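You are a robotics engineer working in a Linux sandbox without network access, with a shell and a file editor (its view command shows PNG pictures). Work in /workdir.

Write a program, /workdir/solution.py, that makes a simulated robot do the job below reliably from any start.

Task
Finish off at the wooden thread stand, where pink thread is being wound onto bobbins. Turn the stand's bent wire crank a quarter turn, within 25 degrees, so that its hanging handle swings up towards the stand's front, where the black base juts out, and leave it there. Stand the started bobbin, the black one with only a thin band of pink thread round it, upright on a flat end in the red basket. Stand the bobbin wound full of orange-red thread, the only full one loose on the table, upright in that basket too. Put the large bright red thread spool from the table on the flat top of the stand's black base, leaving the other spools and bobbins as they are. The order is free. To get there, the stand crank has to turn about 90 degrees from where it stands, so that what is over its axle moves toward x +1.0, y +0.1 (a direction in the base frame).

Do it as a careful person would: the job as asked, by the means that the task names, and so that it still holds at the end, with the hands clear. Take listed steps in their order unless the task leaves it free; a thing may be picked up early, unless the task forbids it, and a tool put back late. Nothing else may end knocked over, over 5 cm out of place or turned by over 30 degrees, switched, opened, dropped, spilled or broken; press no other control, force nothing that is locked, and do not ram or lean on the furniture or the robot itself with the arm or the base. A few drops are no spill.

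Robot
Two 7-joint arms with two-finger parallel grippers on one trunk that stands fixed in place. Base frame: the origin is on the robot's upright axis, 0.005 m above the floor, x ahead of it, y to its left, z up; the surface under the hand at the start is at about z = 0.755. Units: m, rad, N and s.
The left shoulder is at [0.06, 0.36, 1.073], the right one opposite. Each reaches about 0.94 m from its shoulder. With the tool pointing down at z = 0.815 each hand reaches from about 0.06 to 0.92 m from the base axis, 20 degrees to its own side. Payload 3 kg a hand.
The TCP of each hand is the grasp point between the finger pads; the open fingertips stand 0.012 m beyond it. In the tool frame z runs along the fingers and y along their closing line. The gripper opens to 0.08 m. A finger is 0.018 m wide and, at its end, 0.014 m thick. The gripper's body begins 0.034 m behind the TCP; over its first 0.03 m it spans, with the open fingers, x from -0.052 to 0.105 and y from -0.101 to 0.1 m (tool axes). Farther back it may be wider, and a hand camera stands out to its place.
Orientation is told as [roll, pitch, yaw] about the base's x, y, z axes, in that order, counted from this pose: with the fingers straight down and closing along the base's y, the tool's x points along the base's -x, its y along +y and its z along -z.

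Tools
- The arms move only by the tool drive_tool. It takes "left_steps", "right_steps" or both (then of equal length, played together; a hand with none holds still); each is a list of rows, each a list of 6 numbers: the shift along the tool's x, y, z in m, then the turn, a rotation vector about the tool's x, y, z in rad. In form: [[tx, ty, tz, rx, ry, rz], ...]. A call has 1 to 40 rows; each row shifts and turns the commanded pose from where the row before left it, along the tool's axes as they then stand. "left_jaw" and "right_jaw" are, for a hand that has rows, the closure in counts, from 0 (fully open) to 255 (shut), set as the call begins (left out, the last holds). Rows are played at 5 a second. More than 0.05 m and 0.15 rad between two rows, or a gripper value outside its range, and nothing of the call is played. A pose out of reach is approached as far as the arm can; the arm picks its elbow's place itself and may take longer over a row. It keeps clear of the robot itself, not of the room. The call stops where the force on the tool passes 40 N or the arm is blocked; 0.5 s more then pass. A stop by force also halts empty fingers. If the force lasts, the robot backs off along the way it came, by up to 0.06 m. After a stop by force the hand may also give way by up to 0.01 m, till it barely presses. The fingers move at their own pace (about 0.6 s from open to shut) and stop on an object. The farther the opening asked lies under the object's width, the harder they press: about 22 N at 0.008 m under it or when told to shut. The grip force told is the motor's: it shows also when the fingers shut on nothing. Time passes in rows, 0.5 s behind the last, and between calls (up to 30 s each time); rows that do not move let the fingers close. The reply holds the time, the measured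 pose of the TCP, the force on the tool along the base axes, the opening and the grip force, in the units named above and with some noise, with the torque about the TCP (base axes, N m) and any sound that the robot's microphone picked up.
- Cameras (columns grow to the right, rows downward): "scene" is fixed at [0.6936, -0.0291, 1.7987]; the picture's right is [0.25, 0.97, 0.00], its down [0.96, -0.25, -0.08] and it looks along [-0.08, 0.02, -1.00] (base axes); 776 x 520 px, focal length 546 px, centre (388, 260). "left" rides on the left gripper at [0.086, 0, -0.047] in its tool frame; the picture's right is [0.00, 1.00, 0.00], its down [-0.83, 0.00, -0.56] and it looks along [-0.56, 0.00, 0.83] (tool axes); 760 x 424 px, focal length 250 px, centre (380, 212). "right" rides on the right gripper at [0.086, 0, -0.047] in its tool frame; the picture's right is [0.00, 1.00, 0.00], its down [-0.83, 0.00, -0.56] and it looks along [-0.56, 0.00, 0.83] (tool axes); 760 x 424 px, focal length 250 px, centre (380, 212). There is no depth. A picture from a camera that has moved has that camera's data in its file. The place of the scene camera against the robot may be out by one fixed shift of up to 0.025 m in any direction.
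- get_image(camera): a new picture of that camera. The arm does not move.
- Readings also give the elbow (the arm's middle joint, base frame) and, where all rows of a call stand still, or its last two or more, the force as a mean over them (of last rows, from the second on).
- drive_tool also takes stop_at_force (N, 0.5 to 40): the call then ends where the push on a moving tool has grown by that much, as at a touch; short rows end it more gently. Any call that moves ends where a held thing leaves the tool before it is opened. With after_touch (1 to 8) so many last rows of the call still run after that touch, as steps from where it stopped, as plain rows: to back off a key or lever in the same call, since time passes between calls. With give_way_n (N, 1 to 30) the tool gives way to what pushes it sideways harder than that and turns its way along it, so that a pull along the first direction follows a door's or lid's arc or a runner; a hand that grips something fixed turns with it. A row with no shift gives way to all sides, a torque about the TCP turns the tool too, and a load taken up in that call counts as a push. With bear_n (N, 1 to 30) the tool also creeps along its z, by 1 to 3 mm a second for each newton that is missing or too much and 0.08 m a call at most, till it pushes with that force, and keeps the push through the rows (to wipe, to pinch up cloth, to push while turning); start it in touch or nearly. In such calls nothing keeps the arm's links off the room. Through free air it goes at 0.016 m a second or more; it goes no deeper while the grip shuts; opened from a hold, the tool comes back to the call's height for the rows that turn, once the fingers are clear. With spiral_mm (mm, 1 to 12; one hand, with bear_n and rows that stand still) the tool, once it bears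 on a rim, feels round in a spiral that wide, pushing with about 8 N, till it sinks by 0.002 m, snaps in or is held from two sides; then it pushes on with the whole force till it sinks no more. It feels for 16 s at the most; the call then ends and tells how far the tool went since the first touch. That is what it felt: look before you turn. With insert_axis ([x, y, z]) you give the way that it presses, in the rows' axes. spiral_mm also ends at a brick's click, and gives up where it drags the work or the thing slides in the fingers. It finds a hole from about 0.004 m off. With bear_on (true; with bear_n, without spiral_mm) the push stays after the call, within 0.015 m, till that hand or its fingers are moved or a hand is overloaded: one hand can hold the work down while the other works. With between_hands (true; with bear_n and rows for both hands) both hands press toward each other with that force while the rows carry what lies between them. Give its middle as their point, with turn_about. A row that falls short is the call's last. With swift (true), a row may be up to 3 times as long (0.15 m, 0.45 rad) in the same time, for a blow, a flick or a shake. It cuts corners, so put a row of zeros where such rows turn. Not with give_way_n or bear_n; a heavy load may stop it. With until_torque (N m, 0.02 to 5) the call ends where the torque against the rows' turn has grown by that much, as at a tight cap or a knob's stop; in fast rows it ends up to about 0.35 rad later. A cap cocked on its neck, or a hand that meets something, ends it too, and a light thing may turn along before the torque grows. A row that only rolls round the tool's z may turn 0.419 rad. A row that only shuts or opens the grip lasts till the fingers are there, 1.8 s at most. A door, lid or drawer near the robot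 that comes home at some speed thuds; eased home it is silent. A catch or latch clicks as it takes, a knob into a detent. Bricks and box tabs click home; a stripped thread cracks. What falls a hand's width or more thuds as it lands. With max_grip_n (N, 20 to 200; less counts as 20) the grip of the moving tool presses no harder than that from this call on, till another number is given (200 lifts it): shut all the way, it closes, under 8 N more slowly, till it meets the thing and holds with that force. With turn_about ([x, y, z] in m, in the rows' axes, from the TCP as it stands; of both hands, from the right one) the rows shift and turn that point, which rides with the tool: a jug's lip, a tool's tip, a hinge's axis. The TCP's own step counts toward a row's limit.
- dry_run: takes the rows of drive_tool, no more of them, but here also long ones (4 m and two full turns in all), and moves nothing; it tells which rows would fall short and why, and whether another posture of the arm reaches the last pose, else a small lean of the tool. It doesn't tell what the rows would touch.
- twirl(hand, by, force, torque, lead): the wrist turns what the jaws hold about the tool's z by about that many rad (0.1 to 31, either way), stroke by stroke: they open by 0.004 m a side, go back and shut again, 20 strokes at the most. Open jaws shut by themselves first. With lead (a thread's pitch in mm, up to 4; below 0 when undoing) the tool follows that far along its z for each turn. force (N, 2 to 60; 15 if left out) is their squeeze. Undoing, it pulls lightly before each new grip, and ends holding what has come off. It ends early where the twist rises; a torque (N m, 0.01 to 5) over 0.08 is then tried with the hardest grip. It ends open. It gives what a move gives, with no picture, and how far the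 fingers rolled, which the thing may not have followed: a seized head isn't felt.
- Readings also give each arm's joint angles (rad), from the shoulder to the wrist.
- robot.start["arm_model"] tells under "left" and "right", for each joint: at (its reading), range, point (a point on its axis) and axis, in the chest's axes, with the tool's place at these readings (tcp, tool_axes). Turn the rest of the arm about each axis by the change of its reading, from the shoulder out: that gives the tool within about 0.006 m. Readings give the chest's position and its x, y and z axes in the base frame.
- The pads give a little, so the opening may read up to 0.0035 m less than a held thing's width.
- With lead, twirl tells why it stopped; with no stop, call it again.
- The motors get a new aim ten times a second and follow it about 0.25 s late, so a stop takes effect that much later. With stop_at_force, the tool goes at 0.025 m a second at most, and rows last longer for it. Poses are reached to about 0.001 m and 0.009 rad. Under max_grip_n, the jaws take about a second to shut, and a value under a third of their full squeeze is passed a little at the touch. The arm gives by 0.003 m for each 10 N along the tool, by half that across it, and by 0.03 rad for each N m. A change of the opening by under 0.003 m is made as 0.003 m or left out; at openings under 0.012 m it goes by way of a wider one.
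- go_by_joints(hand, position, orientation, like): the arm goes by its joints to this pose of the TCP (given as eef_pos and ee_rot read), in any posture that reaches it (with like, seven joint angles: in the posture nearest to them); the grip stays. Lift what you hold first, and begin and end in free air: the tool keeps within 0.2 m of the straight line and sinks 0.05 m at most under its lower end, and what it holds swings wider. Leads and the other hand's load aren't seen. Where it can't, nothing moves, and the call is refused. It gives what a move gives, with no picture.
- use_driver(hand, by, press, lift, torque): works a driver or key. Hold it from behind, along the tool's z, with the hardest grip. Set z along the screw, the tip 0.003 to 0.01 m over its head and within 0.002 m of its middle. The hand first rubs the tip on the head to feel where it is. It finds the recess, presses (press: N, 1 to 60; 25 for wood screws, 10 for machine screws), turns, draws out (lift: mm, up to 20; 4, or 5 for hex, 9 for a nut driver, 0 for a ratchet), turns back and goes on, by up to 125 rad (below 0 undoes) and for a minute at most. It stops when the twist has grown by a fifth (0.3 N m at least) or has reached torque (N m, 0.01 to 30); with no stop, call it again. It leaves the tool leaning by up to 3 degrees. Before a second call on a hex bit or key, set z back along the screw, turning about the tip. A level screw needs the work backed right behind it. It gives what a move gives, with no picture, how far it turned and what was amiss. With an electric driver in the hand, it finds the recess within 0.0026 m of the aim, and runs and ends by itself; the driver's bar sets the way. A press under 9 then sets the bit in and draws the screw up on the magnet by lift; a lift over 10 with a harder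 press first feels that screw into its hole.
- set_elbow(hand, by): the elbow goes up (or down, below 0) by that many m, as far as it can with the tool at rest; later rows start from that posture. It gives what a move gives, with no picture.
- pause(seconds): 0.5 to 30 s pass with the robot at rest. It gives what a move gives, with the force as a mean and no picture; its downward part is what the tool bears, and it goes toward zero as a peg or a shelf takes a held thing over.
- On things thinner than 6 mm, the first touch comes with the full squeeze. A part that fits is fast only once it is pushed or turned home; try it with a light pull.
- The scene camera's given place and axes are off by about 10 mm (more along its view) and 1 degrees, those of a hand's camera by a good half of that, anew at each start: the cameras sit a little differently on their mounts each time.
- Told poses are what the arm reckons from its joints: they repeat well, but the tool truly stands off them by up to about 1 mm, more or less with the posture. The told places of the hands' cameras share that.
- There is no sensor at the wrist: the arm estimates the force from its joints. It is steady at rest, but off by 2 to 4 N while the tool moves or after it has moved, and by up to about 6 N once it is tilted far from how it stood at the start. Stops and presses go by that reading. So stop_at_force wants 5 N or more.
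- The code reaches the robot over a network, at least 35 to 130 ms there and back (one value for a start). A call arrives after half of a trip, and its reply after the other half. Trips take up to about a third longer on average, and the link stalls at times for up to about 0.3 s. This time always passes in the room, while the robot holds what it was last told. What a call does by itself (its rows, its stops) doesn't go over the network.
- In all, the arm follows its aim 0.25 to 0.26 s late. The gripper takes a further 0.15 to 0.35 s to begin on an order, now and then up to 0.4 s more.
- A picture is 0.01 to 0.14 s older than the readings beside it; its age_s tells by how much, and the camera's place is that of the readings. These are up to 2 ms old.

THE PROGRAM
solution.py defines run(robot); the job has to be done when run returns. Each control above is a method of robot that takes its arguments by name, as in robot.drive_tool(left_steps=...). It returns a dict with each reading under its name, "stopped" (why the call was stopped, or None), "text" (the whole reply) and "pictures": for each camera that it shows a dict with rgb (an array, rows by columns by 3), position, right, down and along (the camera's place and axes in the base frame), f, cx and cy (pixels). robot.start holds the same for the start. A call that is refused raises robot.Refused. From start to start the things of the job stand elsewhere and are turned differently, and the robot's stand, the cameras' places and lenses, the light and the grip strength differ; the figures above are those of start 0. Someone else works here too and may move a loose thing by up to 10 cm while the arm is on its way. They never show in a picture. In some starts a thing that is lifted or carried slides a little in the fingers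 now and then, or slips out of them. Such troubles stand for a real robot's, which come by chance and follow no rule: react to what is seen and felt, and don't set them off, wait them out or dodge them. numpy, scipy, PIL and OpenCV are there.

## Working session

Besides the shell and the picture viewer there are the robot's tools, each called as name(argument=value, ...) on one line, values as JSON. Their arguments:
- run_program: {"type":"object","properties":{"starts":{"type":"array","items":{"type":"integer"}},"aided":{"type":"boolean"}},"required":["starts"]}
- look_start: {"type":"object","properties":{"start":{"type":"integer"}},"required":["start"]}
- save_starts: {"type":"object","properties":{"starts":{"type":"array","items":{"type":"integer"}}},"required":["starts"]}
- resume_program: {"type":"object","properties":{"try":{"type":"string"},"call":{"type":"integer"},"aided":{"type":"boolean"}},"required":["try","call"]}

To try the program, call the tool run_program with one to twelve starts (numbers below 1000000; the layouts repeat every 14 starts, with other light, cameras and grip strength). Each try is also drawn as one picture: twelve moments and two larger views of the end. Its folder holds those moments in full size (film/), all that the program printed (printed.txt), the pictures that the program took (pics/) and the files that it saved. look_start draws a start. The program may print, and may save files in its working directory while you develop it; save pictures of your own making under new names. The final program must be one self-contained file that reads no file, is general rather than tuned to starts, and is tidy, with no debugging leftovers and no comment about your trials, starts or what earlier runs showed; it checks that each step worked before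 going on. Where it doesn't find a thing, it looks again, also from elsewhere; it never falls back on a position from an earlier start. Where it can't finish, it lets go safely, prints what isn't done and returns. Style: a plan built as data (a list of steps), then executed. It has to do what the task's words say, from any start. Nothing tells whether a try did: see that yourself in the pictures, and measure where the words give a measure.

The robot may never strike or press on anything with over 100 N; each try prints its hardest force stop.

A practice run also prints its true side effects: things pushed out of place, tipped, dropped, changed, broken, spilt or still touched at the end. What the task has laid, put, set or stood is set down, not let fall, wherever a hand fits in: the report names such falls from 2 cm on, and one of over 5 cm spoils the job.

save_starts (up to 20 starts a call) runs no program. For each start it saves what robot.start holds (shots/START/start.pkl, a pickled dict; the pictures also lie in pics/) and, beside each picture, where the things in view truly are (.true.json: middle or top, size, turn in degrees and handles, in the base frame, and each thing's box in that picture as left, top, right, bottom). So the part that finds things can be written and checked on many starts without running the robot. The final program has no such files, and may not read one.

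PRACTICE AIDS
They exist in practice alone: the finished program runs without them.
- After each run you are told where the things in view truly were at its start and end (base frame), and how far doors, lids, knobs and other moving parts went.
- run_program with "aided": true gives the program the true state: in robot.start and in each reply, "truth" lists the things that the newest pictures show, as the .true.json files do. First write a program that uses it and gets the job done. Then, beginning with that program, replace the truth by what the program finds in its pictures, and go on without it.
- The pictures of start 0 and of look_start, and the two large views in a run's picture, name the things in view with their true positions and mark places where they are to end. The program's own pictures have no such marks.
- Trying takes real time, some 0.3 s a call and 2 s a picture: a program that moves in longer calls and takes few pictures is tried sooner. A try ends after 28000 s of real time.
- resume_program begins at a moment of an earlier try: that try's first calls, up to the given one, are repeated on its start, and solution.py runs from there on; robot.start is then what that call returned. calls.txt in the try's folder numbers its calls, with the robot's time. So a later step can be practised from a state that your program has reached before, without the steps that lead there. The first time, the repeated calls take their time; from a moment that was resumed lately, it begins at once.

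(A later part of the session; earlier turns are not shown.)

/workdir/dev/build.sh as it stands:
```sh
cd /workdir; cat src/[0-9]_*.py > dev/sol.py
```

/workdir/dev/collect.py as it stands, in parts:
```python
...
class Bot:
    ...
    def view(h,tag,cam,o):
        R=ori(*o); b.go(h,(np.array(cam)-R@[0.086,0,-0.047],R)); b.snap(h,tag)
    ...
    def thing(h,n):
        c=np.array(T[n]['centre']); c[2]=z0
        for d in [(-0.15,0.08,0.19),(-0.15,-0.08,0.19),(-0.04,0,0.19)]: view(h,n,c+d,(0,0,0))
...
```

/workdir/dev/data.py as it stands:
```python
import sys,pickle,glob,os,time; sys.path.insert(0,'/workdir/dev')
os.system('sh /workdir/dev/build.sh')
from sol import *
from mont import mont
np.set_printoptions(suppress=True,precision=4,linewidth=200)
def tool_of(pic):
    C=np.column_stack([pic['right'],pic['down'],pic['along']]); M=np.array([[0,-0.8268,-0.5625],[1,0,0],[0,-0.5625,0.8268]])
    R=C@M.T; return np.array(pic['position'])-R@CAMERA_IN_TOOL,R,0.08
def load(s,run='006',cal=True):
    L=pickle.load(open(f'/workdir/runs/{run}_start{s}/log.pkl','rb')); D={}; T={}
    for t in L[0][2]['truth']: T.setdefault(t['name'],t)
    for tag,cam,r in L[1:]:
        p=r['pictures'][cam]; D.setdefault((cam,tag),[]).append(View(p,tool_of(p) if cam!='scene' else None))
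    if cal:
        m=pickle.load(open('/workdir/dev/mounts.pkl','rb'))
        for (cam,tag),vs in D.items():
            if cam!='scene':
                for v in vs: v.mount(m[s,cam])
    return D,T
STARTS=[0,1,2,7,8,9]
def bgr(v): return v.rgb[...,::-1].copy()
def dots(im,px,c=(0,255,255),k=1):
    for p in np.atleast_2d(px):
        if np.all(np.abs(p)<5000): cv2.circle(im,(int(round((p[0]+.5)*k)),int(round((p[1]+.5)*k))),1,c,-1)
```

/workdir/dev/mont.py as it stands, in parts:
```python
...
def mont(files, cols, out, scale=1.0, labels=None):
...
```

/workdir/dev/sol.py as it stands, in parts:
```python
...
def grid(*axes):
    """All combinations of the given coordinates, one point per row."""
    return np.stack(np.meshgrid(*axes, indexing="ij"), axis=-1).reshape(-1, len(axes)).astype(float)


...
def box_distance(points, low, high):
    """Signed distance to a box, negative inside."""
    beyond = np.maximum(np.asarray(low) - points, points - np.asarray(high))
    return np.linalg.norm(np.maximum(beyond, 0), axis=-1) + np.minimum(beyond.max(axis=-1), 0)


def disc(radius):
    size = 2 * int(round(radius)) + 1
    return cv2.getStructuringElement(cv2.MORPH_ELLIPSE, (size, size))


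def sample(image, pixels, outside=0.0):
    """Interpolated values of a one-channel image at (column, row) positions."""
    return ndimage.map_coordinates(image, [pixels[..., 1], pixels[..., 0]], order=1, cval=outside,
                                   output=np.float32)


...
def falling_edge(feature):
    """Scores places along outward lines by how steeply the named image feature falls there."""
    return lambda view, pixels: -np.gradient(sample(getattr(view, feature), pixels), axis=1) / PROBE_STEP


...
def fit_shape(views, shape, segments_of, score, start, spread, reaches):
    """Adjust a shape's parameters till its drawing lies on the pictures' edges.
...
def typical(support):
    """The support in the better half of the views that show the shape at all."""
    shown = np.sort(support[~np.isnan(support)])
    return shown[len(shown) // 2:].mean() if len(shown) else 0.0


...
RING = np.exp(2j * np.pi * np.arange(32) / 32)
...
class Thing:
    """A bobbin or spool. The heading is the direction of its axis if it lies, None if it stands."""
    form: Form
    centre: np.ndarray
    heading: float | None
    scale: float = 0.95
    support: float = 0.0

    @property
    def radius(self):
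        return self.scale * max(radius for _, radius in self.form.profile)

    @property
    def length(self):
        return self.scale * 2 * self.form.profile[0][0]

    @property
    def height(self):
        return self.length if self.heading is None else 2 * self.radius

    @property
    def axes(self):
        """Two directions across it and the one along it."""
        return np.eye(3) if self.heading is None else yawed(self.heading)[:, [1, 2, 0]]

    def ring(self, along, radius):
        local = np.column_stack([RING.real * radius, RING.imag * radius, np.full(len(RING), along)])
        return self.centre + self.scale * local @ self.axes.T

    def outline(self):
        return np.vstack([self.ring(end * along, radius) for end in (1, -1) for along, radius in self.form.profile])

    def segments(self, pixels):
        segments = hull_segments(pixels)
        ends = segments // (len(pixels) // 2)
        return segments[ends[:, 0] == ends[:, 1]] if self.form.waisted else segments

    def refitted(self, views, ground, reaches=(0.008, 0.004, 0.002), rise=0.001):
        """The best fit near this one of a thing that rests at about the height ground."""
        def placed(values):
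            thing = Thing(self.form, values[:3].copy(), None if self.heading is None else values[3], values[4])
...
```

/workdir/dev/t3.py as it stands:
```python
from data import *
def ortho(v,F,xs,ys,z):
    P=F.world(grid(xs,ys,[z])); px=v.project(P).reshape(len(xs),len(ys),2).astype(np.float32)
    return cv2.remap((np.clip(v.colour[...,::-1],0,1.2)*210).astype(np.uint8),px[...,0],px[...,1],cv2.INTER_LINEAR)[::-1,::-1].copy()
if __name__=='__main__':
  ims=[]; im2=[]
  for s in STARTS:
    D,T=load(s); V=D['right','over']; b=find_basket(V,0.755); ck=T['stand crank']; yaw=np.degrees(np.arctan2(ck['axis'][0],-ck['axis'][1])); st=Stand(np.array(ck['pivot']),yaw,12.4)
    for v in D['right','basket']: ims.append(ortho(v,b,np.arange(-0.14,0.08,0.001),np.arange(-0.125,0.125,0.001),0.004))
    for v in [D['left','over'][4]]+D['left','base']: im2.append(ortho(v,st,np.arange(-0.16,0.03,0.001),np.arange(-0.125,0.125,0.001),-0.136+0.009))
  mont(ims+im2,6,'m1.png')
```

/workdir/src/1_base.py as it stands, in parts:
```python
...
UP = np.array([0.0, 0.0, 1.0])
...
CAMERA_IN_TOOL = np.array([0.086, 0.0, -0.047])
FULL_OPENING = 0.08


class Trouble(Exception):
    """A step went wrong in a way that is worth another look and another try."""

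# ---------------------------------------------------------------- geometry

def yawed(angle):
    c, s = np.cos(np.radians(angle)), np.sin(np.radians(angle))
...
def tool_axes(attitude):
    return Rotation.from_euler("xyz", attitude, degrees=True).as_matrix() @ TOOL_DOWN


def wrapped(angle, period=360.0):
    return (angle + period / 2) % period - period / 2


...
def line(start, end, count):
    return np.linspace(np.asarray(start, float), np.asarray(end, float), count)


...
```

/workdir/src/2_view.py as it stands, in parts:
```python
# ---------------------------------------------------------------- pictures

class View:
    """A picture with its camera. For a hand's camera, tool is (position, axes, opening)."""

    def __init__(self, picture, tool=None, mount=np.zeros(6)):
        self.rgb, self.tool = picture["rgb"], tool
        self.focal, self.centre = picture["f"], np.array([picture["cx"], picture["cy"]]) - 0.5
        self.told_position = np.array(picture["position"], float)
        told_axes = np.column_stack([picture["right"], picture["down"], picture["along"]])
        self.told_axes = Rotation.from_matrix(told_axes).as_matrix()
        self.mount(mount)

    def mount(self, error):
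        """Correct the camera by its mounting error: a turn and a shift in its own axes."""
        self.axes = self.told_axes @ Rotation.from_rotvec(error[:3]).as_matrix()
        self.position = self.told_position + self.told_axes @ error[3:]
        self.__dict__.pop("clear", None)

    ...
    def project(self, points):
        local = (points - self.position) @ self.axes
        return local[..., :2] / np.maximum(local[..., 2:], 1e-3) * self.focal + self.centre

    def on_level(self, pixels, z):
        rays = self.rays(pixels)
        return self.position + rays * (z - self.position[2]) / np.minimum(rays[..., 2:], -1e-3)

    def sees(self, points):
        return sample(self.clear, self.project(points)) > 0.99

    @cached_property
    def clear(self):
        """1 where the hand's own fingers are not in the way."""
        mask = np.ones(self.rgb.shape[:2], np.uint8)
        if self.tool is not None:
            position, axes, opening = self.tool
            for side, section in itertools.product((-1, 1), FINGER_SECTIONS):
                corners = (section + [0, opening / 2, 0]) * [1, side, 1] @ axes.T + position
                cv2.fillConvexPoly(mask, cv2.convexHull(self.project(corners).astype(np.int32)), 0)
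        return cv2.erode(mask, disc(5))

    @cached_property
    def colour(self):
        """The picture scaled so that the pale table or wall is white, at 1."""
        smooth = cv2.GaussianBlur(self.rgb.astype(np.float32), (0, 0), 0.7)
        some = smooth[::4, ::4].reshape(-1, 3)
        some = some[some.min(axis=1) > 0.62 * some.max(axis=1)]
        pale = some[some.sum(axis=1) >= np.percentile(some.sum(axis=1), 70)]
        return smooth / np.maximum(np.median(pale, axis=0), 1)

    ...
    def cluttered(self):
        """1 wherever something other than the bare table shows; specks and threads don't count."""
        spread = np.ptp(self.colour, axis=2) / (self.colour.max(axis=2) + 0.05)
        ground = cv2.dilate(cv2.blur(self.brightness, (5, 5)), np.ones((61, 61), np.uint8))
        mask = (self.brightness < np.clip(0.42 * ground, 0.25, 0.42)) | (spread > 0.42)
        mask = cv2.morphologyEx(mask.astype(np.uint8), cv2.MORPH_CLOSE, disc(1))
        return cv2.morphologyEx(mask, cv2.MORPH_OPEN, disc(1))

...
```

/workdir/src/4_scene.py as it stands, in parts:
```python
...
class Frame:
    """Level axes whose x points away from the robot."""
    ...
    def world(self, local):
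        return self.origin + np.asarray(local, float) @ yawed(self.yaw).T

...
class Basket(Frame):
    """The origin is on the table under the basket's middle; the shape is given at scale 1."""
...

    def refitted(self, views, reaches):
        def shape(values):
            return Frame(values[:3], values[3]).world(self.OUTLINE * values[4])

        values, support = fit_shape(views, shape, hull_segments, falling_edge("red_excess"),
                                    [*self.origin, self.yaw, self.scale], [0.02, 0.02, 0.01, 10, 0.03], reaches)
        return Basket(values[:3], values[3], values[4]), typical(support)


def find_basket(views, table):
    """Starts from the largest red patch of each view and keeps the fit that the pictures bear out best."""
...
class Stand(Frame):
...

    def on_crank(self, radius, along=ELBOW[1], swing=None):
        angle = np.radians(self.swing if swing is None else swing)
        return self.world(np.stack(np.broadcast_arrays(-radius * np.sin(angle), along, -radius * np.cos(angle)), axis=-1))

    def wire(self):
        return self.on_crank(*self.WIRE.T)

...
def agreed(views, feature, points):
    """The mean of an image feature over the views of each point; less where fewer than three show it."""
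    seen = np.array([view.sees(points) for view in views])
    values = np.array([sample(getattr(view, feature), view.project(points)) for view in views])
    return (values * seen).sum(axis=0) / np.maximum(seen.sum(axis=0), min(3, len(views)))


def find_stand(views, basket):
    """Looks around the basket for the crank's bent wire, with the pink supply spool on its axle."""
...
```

View /workdir/dev/m1.png

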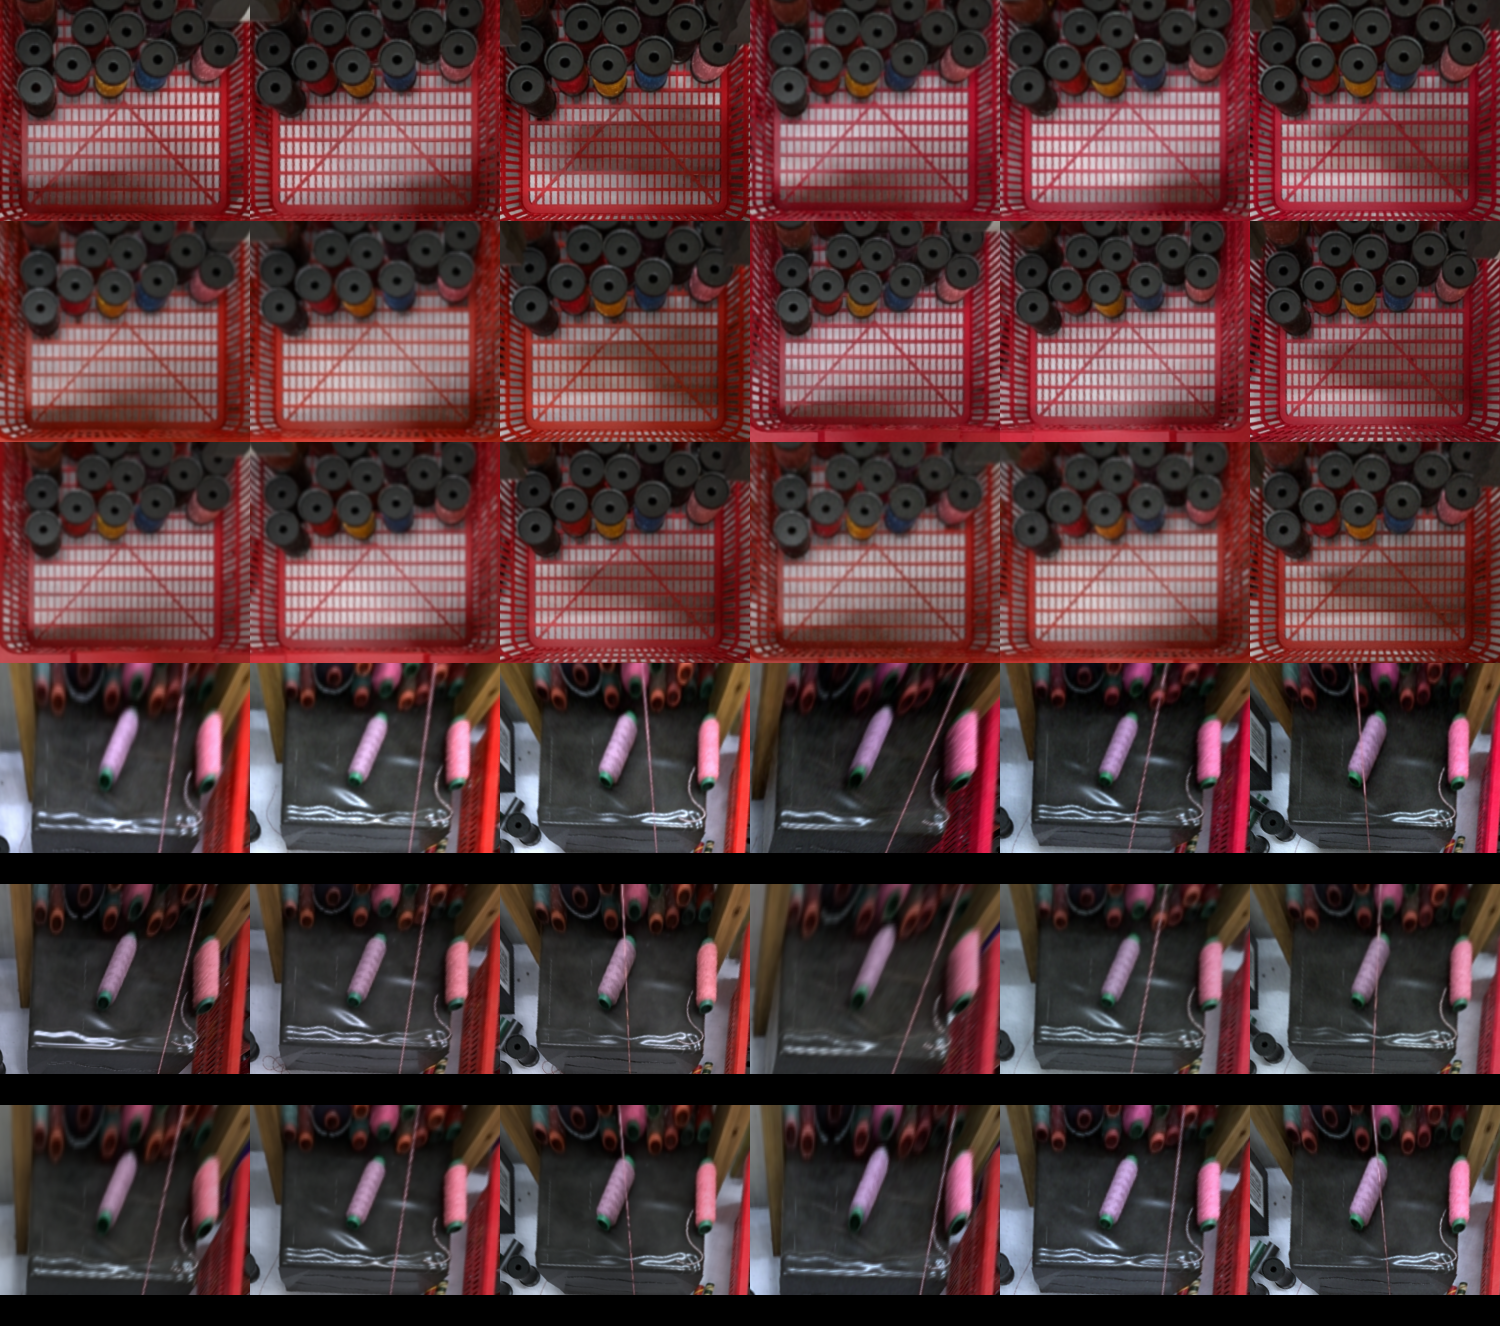

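```bash
cd /workdir && python - <<'EOF'
p='src/4_scene.py'; s=open(p).read()
s=s.replace('''    def refitted(self, views, reaches):
        def shape(values):
            return Frame(values[:3], values[3]).world(self.OUTLINE * values[4])

        values, support = fit_shape(views, shape, hull_segments, falling_edge("red_excess"),
                                    [*self.origin, self.yaw, self.scale], [0.02, 0.02, 0.01, 10, 0.03], reaches)
        return Basket(values[:3], values[3], values[4]), typical(support)
''','''    @property
    def floor(self):
        return self.origin[2] + 0.004

    def beyond_rim(self, points):
        """Level distance outside the rim's outer edge, negative within it."""
        corner = np.array([0.133, 0.103]) * self.scale
        return box_distance(self.local(points)[..., :2], -corner, corner) - 0.025 * self.scale

    def distance(self, points):
        local, outside = self.local(points) / self.scale, self.beyond_rim(points)
        wall = np.interp(local[..., 2], (0, 0.08), (0.028, 0.013)) * self.scale
        top = np.where(np.abs(local[..., 1]) < 0.06, 0.088, 0.080)
        return np.maximum(np.maximum(outside, -outside - wall), (local[..., 2] - top) * self.scale)

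    def refitted(self, views, reaches, firmness=1.0):
        """The best fit near this one and its support. Firmness holds on to the known size and height."""
        def shape(values):
            return Frame(values[:3], values[3]).world(self.OUTLINE * values[4])

        values, support = fit_shape(views, shape, hull_segments, falling_edge("red_excess"),
                                    [*self.origin, self.yaw, self.scale],
                                    [0.02, 0.02, 0.01 / firmness, 10, 0.03 / firmness], reaches)
        return Basket(values[:3], values[3], values[4]), typical(support)
''')
s=s.replace('''    def on_crank(self''','''    # Corners of the base, the spools piled at its back, both posts, the axle and the wall behind.
    SOLIDS = [((-0.13, -0.088, -0.3), (0.06, 0.088, BASE_TOP)), ((-0.01, -0.088, -0.3), (0.06, 0.088, -0.06)),
              ((-0.018, -0.113, -0.3), (0.018, -0.092, 0.014)), ((-0.018, 0.09, -0.3), (0.018, 0.11, 0.031)),
              ((-0.012, -0.196, -0.012), (0.012, 0.11, 0.012)), ((0.06, -1, -1), (1, 1, 1))]

    @property
    def base_top(self):
        return self.origin[2] + self.BASE_TOP

    def distance(self, points):
        crank = self.local(self.wire()[6:])
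        solids = self.SOLIDS + [(crank.min(axis=0) - 0.003, crank.max(axis=0) + 0.003)]
        local = self.local(points)
        return np.min([box_distance(local, *corners) for corners in solids], axis=0)

    def on_crank(self''')
open(p,'w').write(s)
EOF
cat > src/6_room.py <<'EOF'
# ---------------------------------------------------------------- free room

CELL = 0.002
TICKS = np.arange(-0.2, 0.2, CELL)


def cells(frame, z):
    """The points of a square map around a frame's origin, at the height z."""
    return frame.world(grid(TICKS, TICKS, [z - frame.origin[2]])).reshape(len(TICKS), len(TICKS), 3)


def seen_from_above(views, feature, frame, z, blur):
    return ndimage.gaussian_filter(agreed(views, feature, cells(frame, z)), blur / CELL)


def without_specks(mask, radius):
    return cv2.morphologyEx(mask.astype(np.uint8), cv2.MORPH_OPEN, disc(radius / CELL)) > 0


@dataclass
class Clutter:
    """A map of the cells that low things take up, and how high those reach."""
    frame: Frame
    taken: np.ndarray
    top: float

    @cached_property
    def gaps(self):
        return (ndimage.distance_transform_edt(~self.taken) - 0.5) * CELL

    def gap(self, points):
        """Level distance to the nearest thing."""
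        return sample(self.gaps, (self.frame.local(points)[..., 1::-1] - TICKS[0]) / CELL, outside=0.05)

    def distance(self, points):
        return np.maximum(self.gap(points), points[..., 2] - self.top)

    def without(self, thing, margin):
        offsets = (cells(self.frame, thing.centre[2]) - thing.centre) @ thing.axes
        own = ((np.linalg.norm(offsets[..., :2], axis=-1) < thing.radius + margin)
               & (np.abs(offsets[..., 2]) < thing.length / 2 + margin))
        return replace(self, taken=self.taken & ~own)


def table_clutter(views, place, table):
    """Every cell counts as taken unless some view looks past it at the bare table."""
    frame = Frame(np.array([*place[:2], table]), 0.0)
    points = cells(frame, table + 0.012)
    bare = np.any([view.sees(points) & (sample(view.bulk, view.project(points)) == 0) for view in views], axis=0)
    return Clutter(frame, without_specks(~bare, 0.002), table + 0.04)


def basket_clutter(views, basket):
    """The floor is a pale, reddish lattice; the tops of the bobbins on it are neutral."""
    lidded = seen_from_above(views, "red_excess", basket, basket.floor + 0.028, 0.003) < 0.045
    lattice = ((seen_from_above(views, "brightness", basket, basket.floor, 0.002) > 0.42)
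               & (seen_from_above(views, "red_excess", basket, basket.floor, 0.003) > 0.045))
    inside = basket.beyond_rim(cells(basket, basket.floor)) < -0.02
    return Clutter(basket, without_specks(lidded & ~lattice & inside, 0.005), basket.floor + 0.032)


def base_clutter(views, stand):
    """The base is black; the small spools on it are coloured."""
    coloured = seen_from_above(views, "tint", stand, stand.base_top + 0.009, 0.001) > 0.2
    return Clutter(stand, without_specks(coloured, 0.004), stand.base_top + 0.02)


def hand_points(opening):
    """Points on the skin of a hand and its wrist, in the tool's axes."""
    finger = np.vstack([grid((-0.009, 0.009), (0, 0.014), (0.012, -0.004)), grid((-0.011, 0.011), [0.024], [-0.024])])
    finger[:, 1] += opening / 2
    wrist = [np.column_stack([RING[::4].real * radius, RING[::4].imag * radius, np.full(8, z)])
             for radius, z in ((0.045, -0.108), (0.05, -0.15), (0.055, -0.2))]
    return np.vstack([finger, finger * [1, -1, 1],
                      grid((-0.018, 0.018), np.linspace(-0.083, 0.083, 15), [-0.034]),
                      grid((-0.019, 0.019), np.linspace(-0.1, 0.1, 15), [-0.046]),
                      grid((-0.026, 0.026), np.linspace(-0.1, 0.1, 7), (-0.075, -0.104)),
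                      grid((0.069, 0.081, 0.093, 0.104), (-0.013, 0.013), (-0.05, -0.081)),
                      grid((0.035, 0.052), (-0.013, 0.013), [-0.08]),
                      grid((-0.052, -0.04, -0.03), (-0.016, 0.016), (-0.042, -0.077)), *wrist])


EOF
python - <<'EOF'
p='/workdir/src/2_view.py'; s=open(p).read()
s=s.replace('''    @cached_property
    def cluttered(self):''','''    @cached_property
    def tint(self):
        """How far from grey a pixel is."""
        return np.ptp(self.colour, axis=2) / (self.colour.max(axis=2) + 0.08)

    @cached_property
    def cluttered(self):''')
s=s.replace("        spread = np.ptp(self.colour, axis=2) / (self.colour.max(axis=2) + 0.05)\n","").replace("(spread > 0.42)","(self.tint > 0.4)")
open(p,'w').write(s)
EOF
cd dev && cat > t4.py <<'EOF'
from data import *
from t3 import ortho
ims=[]
def pic(v,c,z):
    im=ortho(v,c.frame,TICKS,TICKS,z-c.frame.origin[2]); im=cv2.resize(im,None,fx=2,fy=2,interpolation=cv2.INTER_CUBIC)
    m=cv2.resize(c.taken[::-1,::-1].astype(np.uint8),None,fx=2,fy=2,interpolation=cv2.INTER_NEAREST)
    cv2.drawContours(im,cv2.findContours(m,cv2.RETR_LIST,cv2.CHAIN_APPROX_NONE)[0],-1,(0,255,0),1); return im
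rows=[[],[],[]]
for s in STARTS:
    D,T=load(s); V=D['right','over']; b=find_basket(V,0.755); st=find_stand(V,b)
    b2,su=b.refitted(D['right','basket'],(0.006,0.003),firmness=20); print(s,(b2.origin-b.origin)*1000,b2.yaw-b.yaw,su)
    c=basket_clutter(D['right','basket'],b2); rows[0].append(pic(D['right','basket'][0],c,b.floor)[110:350,70:330])
    c=base_clutter(D['left','base'],st); rows[1].append(pic(D['left','base'][0],c,st.base_top+0.009)[150:390,70:330])
    p=np.array(T['started bobbin']['centre']); c=table_clutter(D['right','started bobbin'][:2],p,b.origin[2]); rows[2].append(cv2.resize(pic(D['right','started bobbin'][0],c,b.origin[2]+0.012),(260,260)))
mont(sum(rows,[]),6,'m1.png')
EOF
python t4.py
```

```text
0 [-0.182  -0.1496 -1.5617] -0.0044673707916409455 0.8466638
1 [-0.315  -0.3737 -1.4081] -0.03871285936046753 0.85211265
2 [-0.2722 -0.6233 -0.4307] -0.011036880608989108 0.8640747
7 [-0.0972 -0.5124 -1.257 ] -0.07387408356995984 0.8838028
8 [-0.7704 -0.0786 -0.6929] -0.0008676351287455475 0.8846154
9 [-0.6337 -0.4842 -1.7842] -0.014138875176461951 0.85191655
```

View /workdir/dev/m1.png

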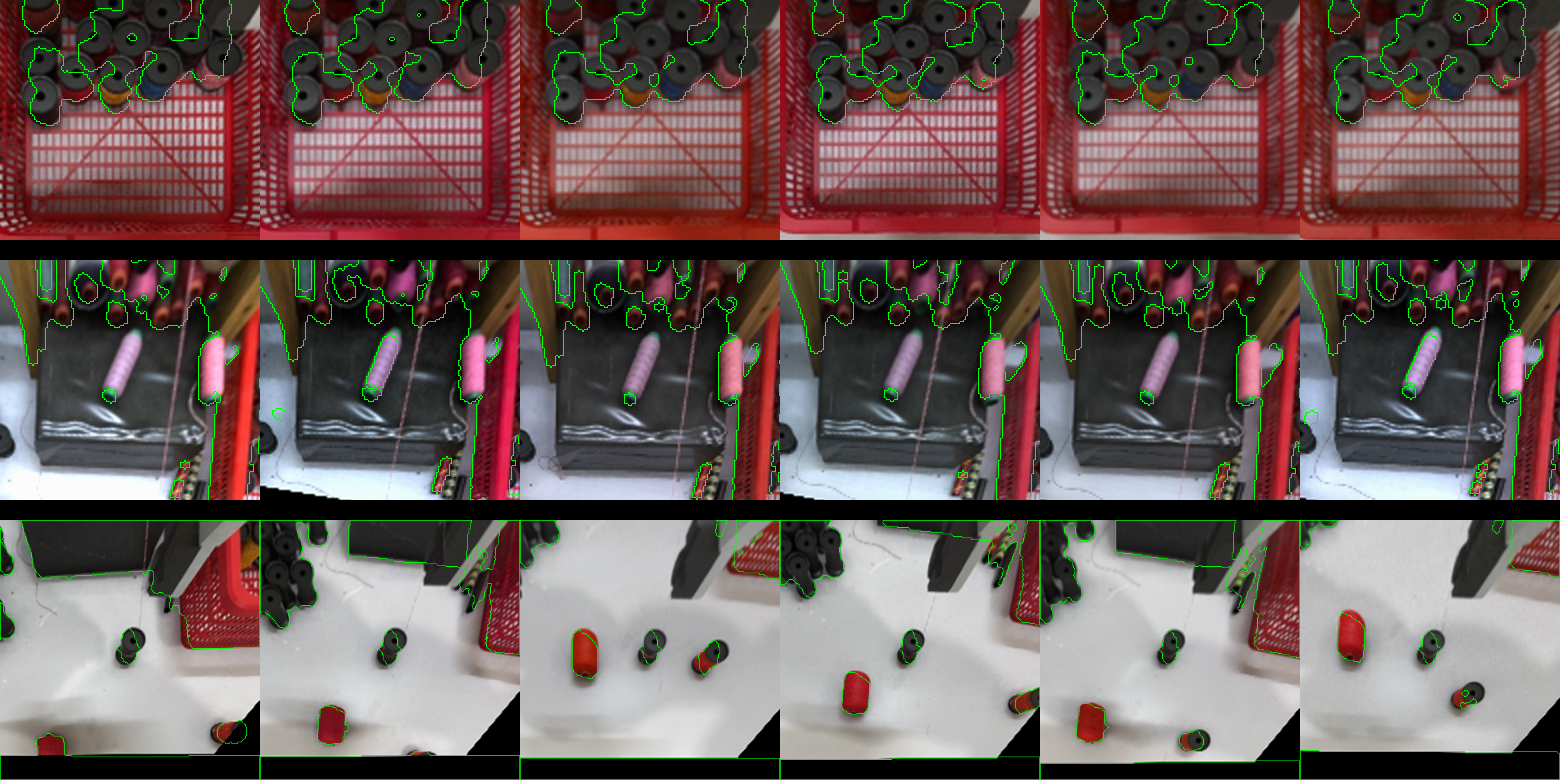

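```bash
cd /workdir && python - <<'EOF'
p='src/6_room.py'; s=open(p).read()
a=s.index('def base_clutter'); b=s.index('def hand_points')
s=s[:a]+'''def base_clutter(views, stand):
    """The base is black; the small spools on it are bright or coloured in every view, unlike its glints."""
    level = stand.base_top + 0.009
    on_top = box_distance(stand.local(cells(stand, level))[..., :2], (-0.125, -0.088), (0, 0.085)) < 0
    taken = on_top.copy()
    for view in views:
        brightness, tint = (seen_from_above([view], feature, stand, level, 0.001) for feature in ("brightness", "tint"))
        taken &= ((brightness > 1.6 * np.median(brightness[on_top])) | (tint > 0.2)
                  | ~view.sees(cells(stand, level)))
    return Clutter(stand, without_specks(taken, 0.004), stand.base_top + 0.02)


'''+s[b:]
s=s.replace('''    return Clutter(basket, without_specks(lidded & ~lattice & inside, 0.005), basket.floor + 0.032)
''','''    taken = without_specks(lidded & ~lattice & inside, 0.005).astype(np.uint8)
    return Clutter(basket, cv2.morphologyEx(taken, cv2.MORPH_CLOSE, disc(0.01 / CELL)) > 0, basket.floor + 0.032)
''')
open(p,'w').write(s)
EOF
cd dev && sed -i 's/^mont(sum(rows,\[\])/mont(sum(rows[:2],[])/' t4.py && python t4.py >/dev/null
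```

```text
(no output)
```

View /workdir/dev/m1.png

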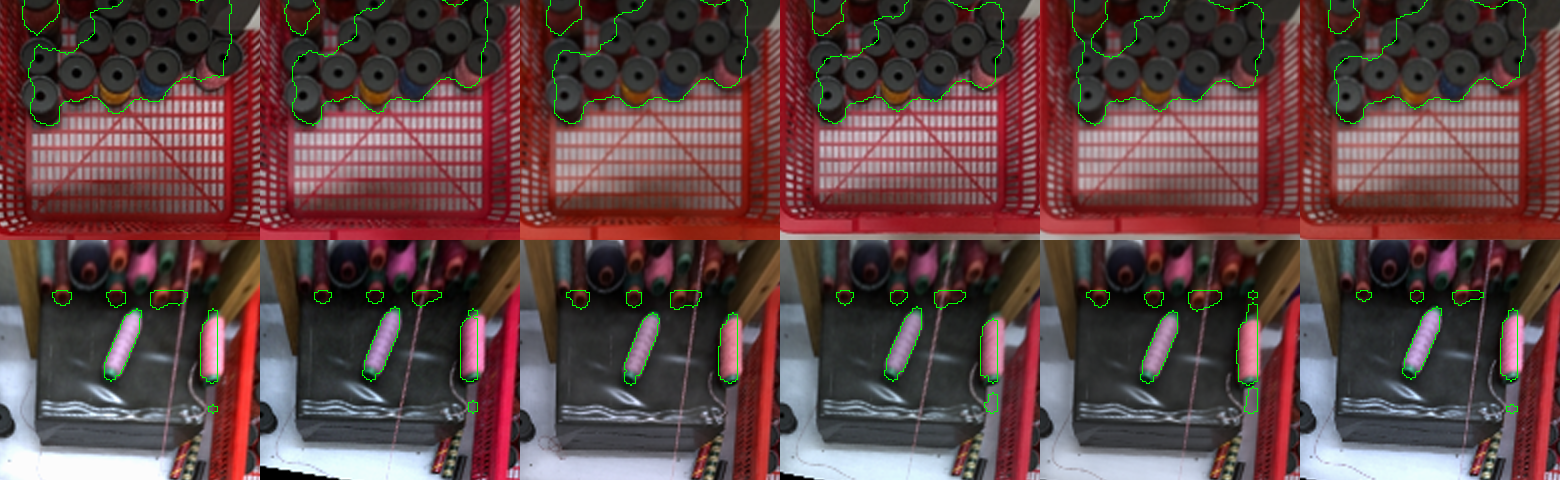

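```bash
cd /workdir && cat > src/7_arm.py <<'EOF'
# ---------------------------------------------------------------- the arms

@dataclass(frozen=True)
class Pose:
    position: np.ndarray
    attitude: tuple

    @classmethod
    def of_camera(cls, position, attitude):
        return cls(position - tool_axes(attitude) @ CAMERA_IN_TOOL, attitude)

    @cached_property
    def axes(self):
        return tool_axes(self.attitude)

    def shifted(self, shift):
        return Pose(self.position + shift, self.attitude)

    def raised(self, by):
        return self.shifted(by * UP)

    def backed(self, by):
        return self.shifted(-by * self.axes[:, 2])

    def world(self, points):
        return self.position + points @ self.axes.T


class Arm:
    def __init__(self, robot, side):
        self.robot, self.side = robot, side
        self.outward = 1 if side == "left" else -1
        self.shoulder = np.array([0.06, 0.36 * self.outward, 1.073])
        self.mount_error = None
        self.held_width = None
        self.read(robot.start)

    def read(self, reply):
        roll, pitch, yaw = np.degrees(reply[f"{self.side}_ee_rot"])
        self.pose = Pose(np.array(reply[f"{self.side}_eef_pos"]), (roll, pitch, self.within_wrist_range(yaw)))
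        self.opening = reply[f"{self.side}_width"]

    def within_wrist_range(self, yaw, period=360.0):
        middle = -50 * self.outward
        return middle + wrapped(yaw - middle, period)

    def rows(self, poses, stride, swing):
        """Rows through the poses, none longer than stride nor turning by more than swing."""
        rows, last = [], self.pose
        for pose in poses:
            count = 1 + int(max(np.linalg.norm(pose.position - last.position) / stride,
                                np.abs(np.subtract(pose.attitude, last.attitude)).sum() / swing))
            for step in map(Pose, line(last.position, pose.position, count + 1)[1:],
                            line(last.attitude, pose.attitude, count + 1)[1:]):
                turn = Rotation.from_matrix(last.axes.T @ step.axes).as_rotvec()
                rows.append([*((step.position - last.position) @ last.axes).tolist(), *turn.tolist()])
                last = step
        return rows

    def reaches(self, *poses):
        reply = self.robot.dry_run(**{f"{self.side}_steps": self.rows(poses, 0.3, 45)})
        return f"{self.side} hand would fall short" not in reply

    def drive(self, rows, **options):
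        """Plays the rows and tells whether something stopped them. Losing a held thing is trouble."""
        for first in range(0, len(rows), 40):
            reply = self.robot.drive_tool(**{f"{self.side}_steps": rows[first:first + 40]}, **options)
            self.read(reply)
            if self.held_width and (self.opening < 0.6 * self.held_width or "left the tool" in str(reply["stopped"])):
                self.held_width = None
                raise Slip("it slipped out of the fingers")
            if reply["stopped"]:
                return True
        return False

    def move(self, *poses, stride=0.04, leeway=0.006, **options):
        stopped = self.drive(self.rows(poses, stride, 8), **options)
        if stopped or np.linalg.norm(self.pose.position - poses[-1].position) > leeway:
            raise Trouble(f"the {self.side} arm was held up")

    def feel(self, pose, stride, force):
        """Moves till the pose or a touch. A touch counts only if it is felt again at the same place."""
        for _ in range(6):
            before = self.pose.position
            if not self.drive(self.rows([pose], stride, 8), stop_at_force=force):
                return
            if np.linalg.norm(self.pose.position - before) < 0.003 or np.linalg.norm(self.pose.position - pose.position) < 0.009:
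                return

    def open_to(self, opening):
        self.held_width = None
        counts = int(round(255 * np.clip(1 - opening / FULL_OPENING, 0, 1)))
        self.drive([[0.0] * 6], **{f"{self.side}_jaw": counts})

    def close_on(self, width, tolerance):
        self.drive([[0.0] * 6], **{f"{self.side}_jaw": 255}, max_grip_n=GRIP_FORCE)
        if abs(self.opening - width) > tolerance:
            self.open_to(width + 0.016)
            raise Trouble("the fingers did not close on it")
        self.held_width = self.opening

    def look(self):
        picture = self.robot.get_image(camera=self.side)["pictures"][self.side]
        view = View(picture, (self.pose.position, self.pose.axes, self.opening))
        if self.mount_error is not None:
            view.mount(self.mount_error)
        return view


EOF
python - <<'EOF'
p='/workdir/src/1_base.py'; s=open(p).read()
s=s.replace('''FULL_OPENING = 0.08
''','''FULL_OPENING = 0.08
GRIP_FORCE = 22
''').replace('''

# ---------------------------------------------------------------- geometry''','''

class Slip(Trouble):
    """A held thing has left the fingers."""


# ---------------------------------------------------------------- geometry''')
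open(p,'w').write(s)
p='/workdir/src/2_view.py'; s=open(p).read()
s=s.replace("def __init__(self, picture, tool=None, mount=np.zeros(6)):","def __init__(self, picture, tool=None):").replace("        self.mount(mount)\n","        self.mount(np.zeros(6))\n")
open(p,'w').write(s)
EOF
cat runs/005_start5/calls.txt | head -20; ls runs/005_start5; grep -rn "fall short" runs/*/printed.txt | head -3 | cut -c1-600
```

```text
1 2.0 s drive_tool
2 5.9 s drive_tool
3 6.0 s get_image
4 10.9 s drive_tool
5 12.7 s drive_tool
6 14.6 s drive_tool
7 14.7 s get_image
8 16.5 s drive_tool
9 16.6 s get_image
10 18.4 s drive_tool
11 18.5 s get_image
12 19.7 s drive_tool
13 21.1 s drive_tool
14 21.2 s get_image
15 22.8 s drive_tool
16 22.9 s get_image
17 24.7 s drive_tool
18 24.8 s get_image
19 26.2 s drive_tool
20 26.3 s get_image
calls.txt
film
film.png
pics
printed.txt
solution.py
runs/004_start0/printed.txt:3:{'stopped': None, 'text': 'right hand would fall short: row 2 (row 2: the arm is stretched; short by 0.034 m and 0.0 rad; no clear posture reaches the last pose from here)', 'right hand would fall short': 'row 2 (row 2: the arm is stretched; short by 0.034 m and 0.0 rad; no clear posture reaches the last pose from here)', 'truth': [{'name': 'stand crank', 'centre': [0.925, 0.047, 0.955], 'handles': [[0.921, -0.061, 0.888]], 'moves': 'turns', 'axis': [0.11, -0.99, 0.0], 'pivot': [0.92, 0.118, 0.969], 'now': 0.0, 'shut_open': [0.0, 360.0]}, {'name': 'started bobbin'
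```

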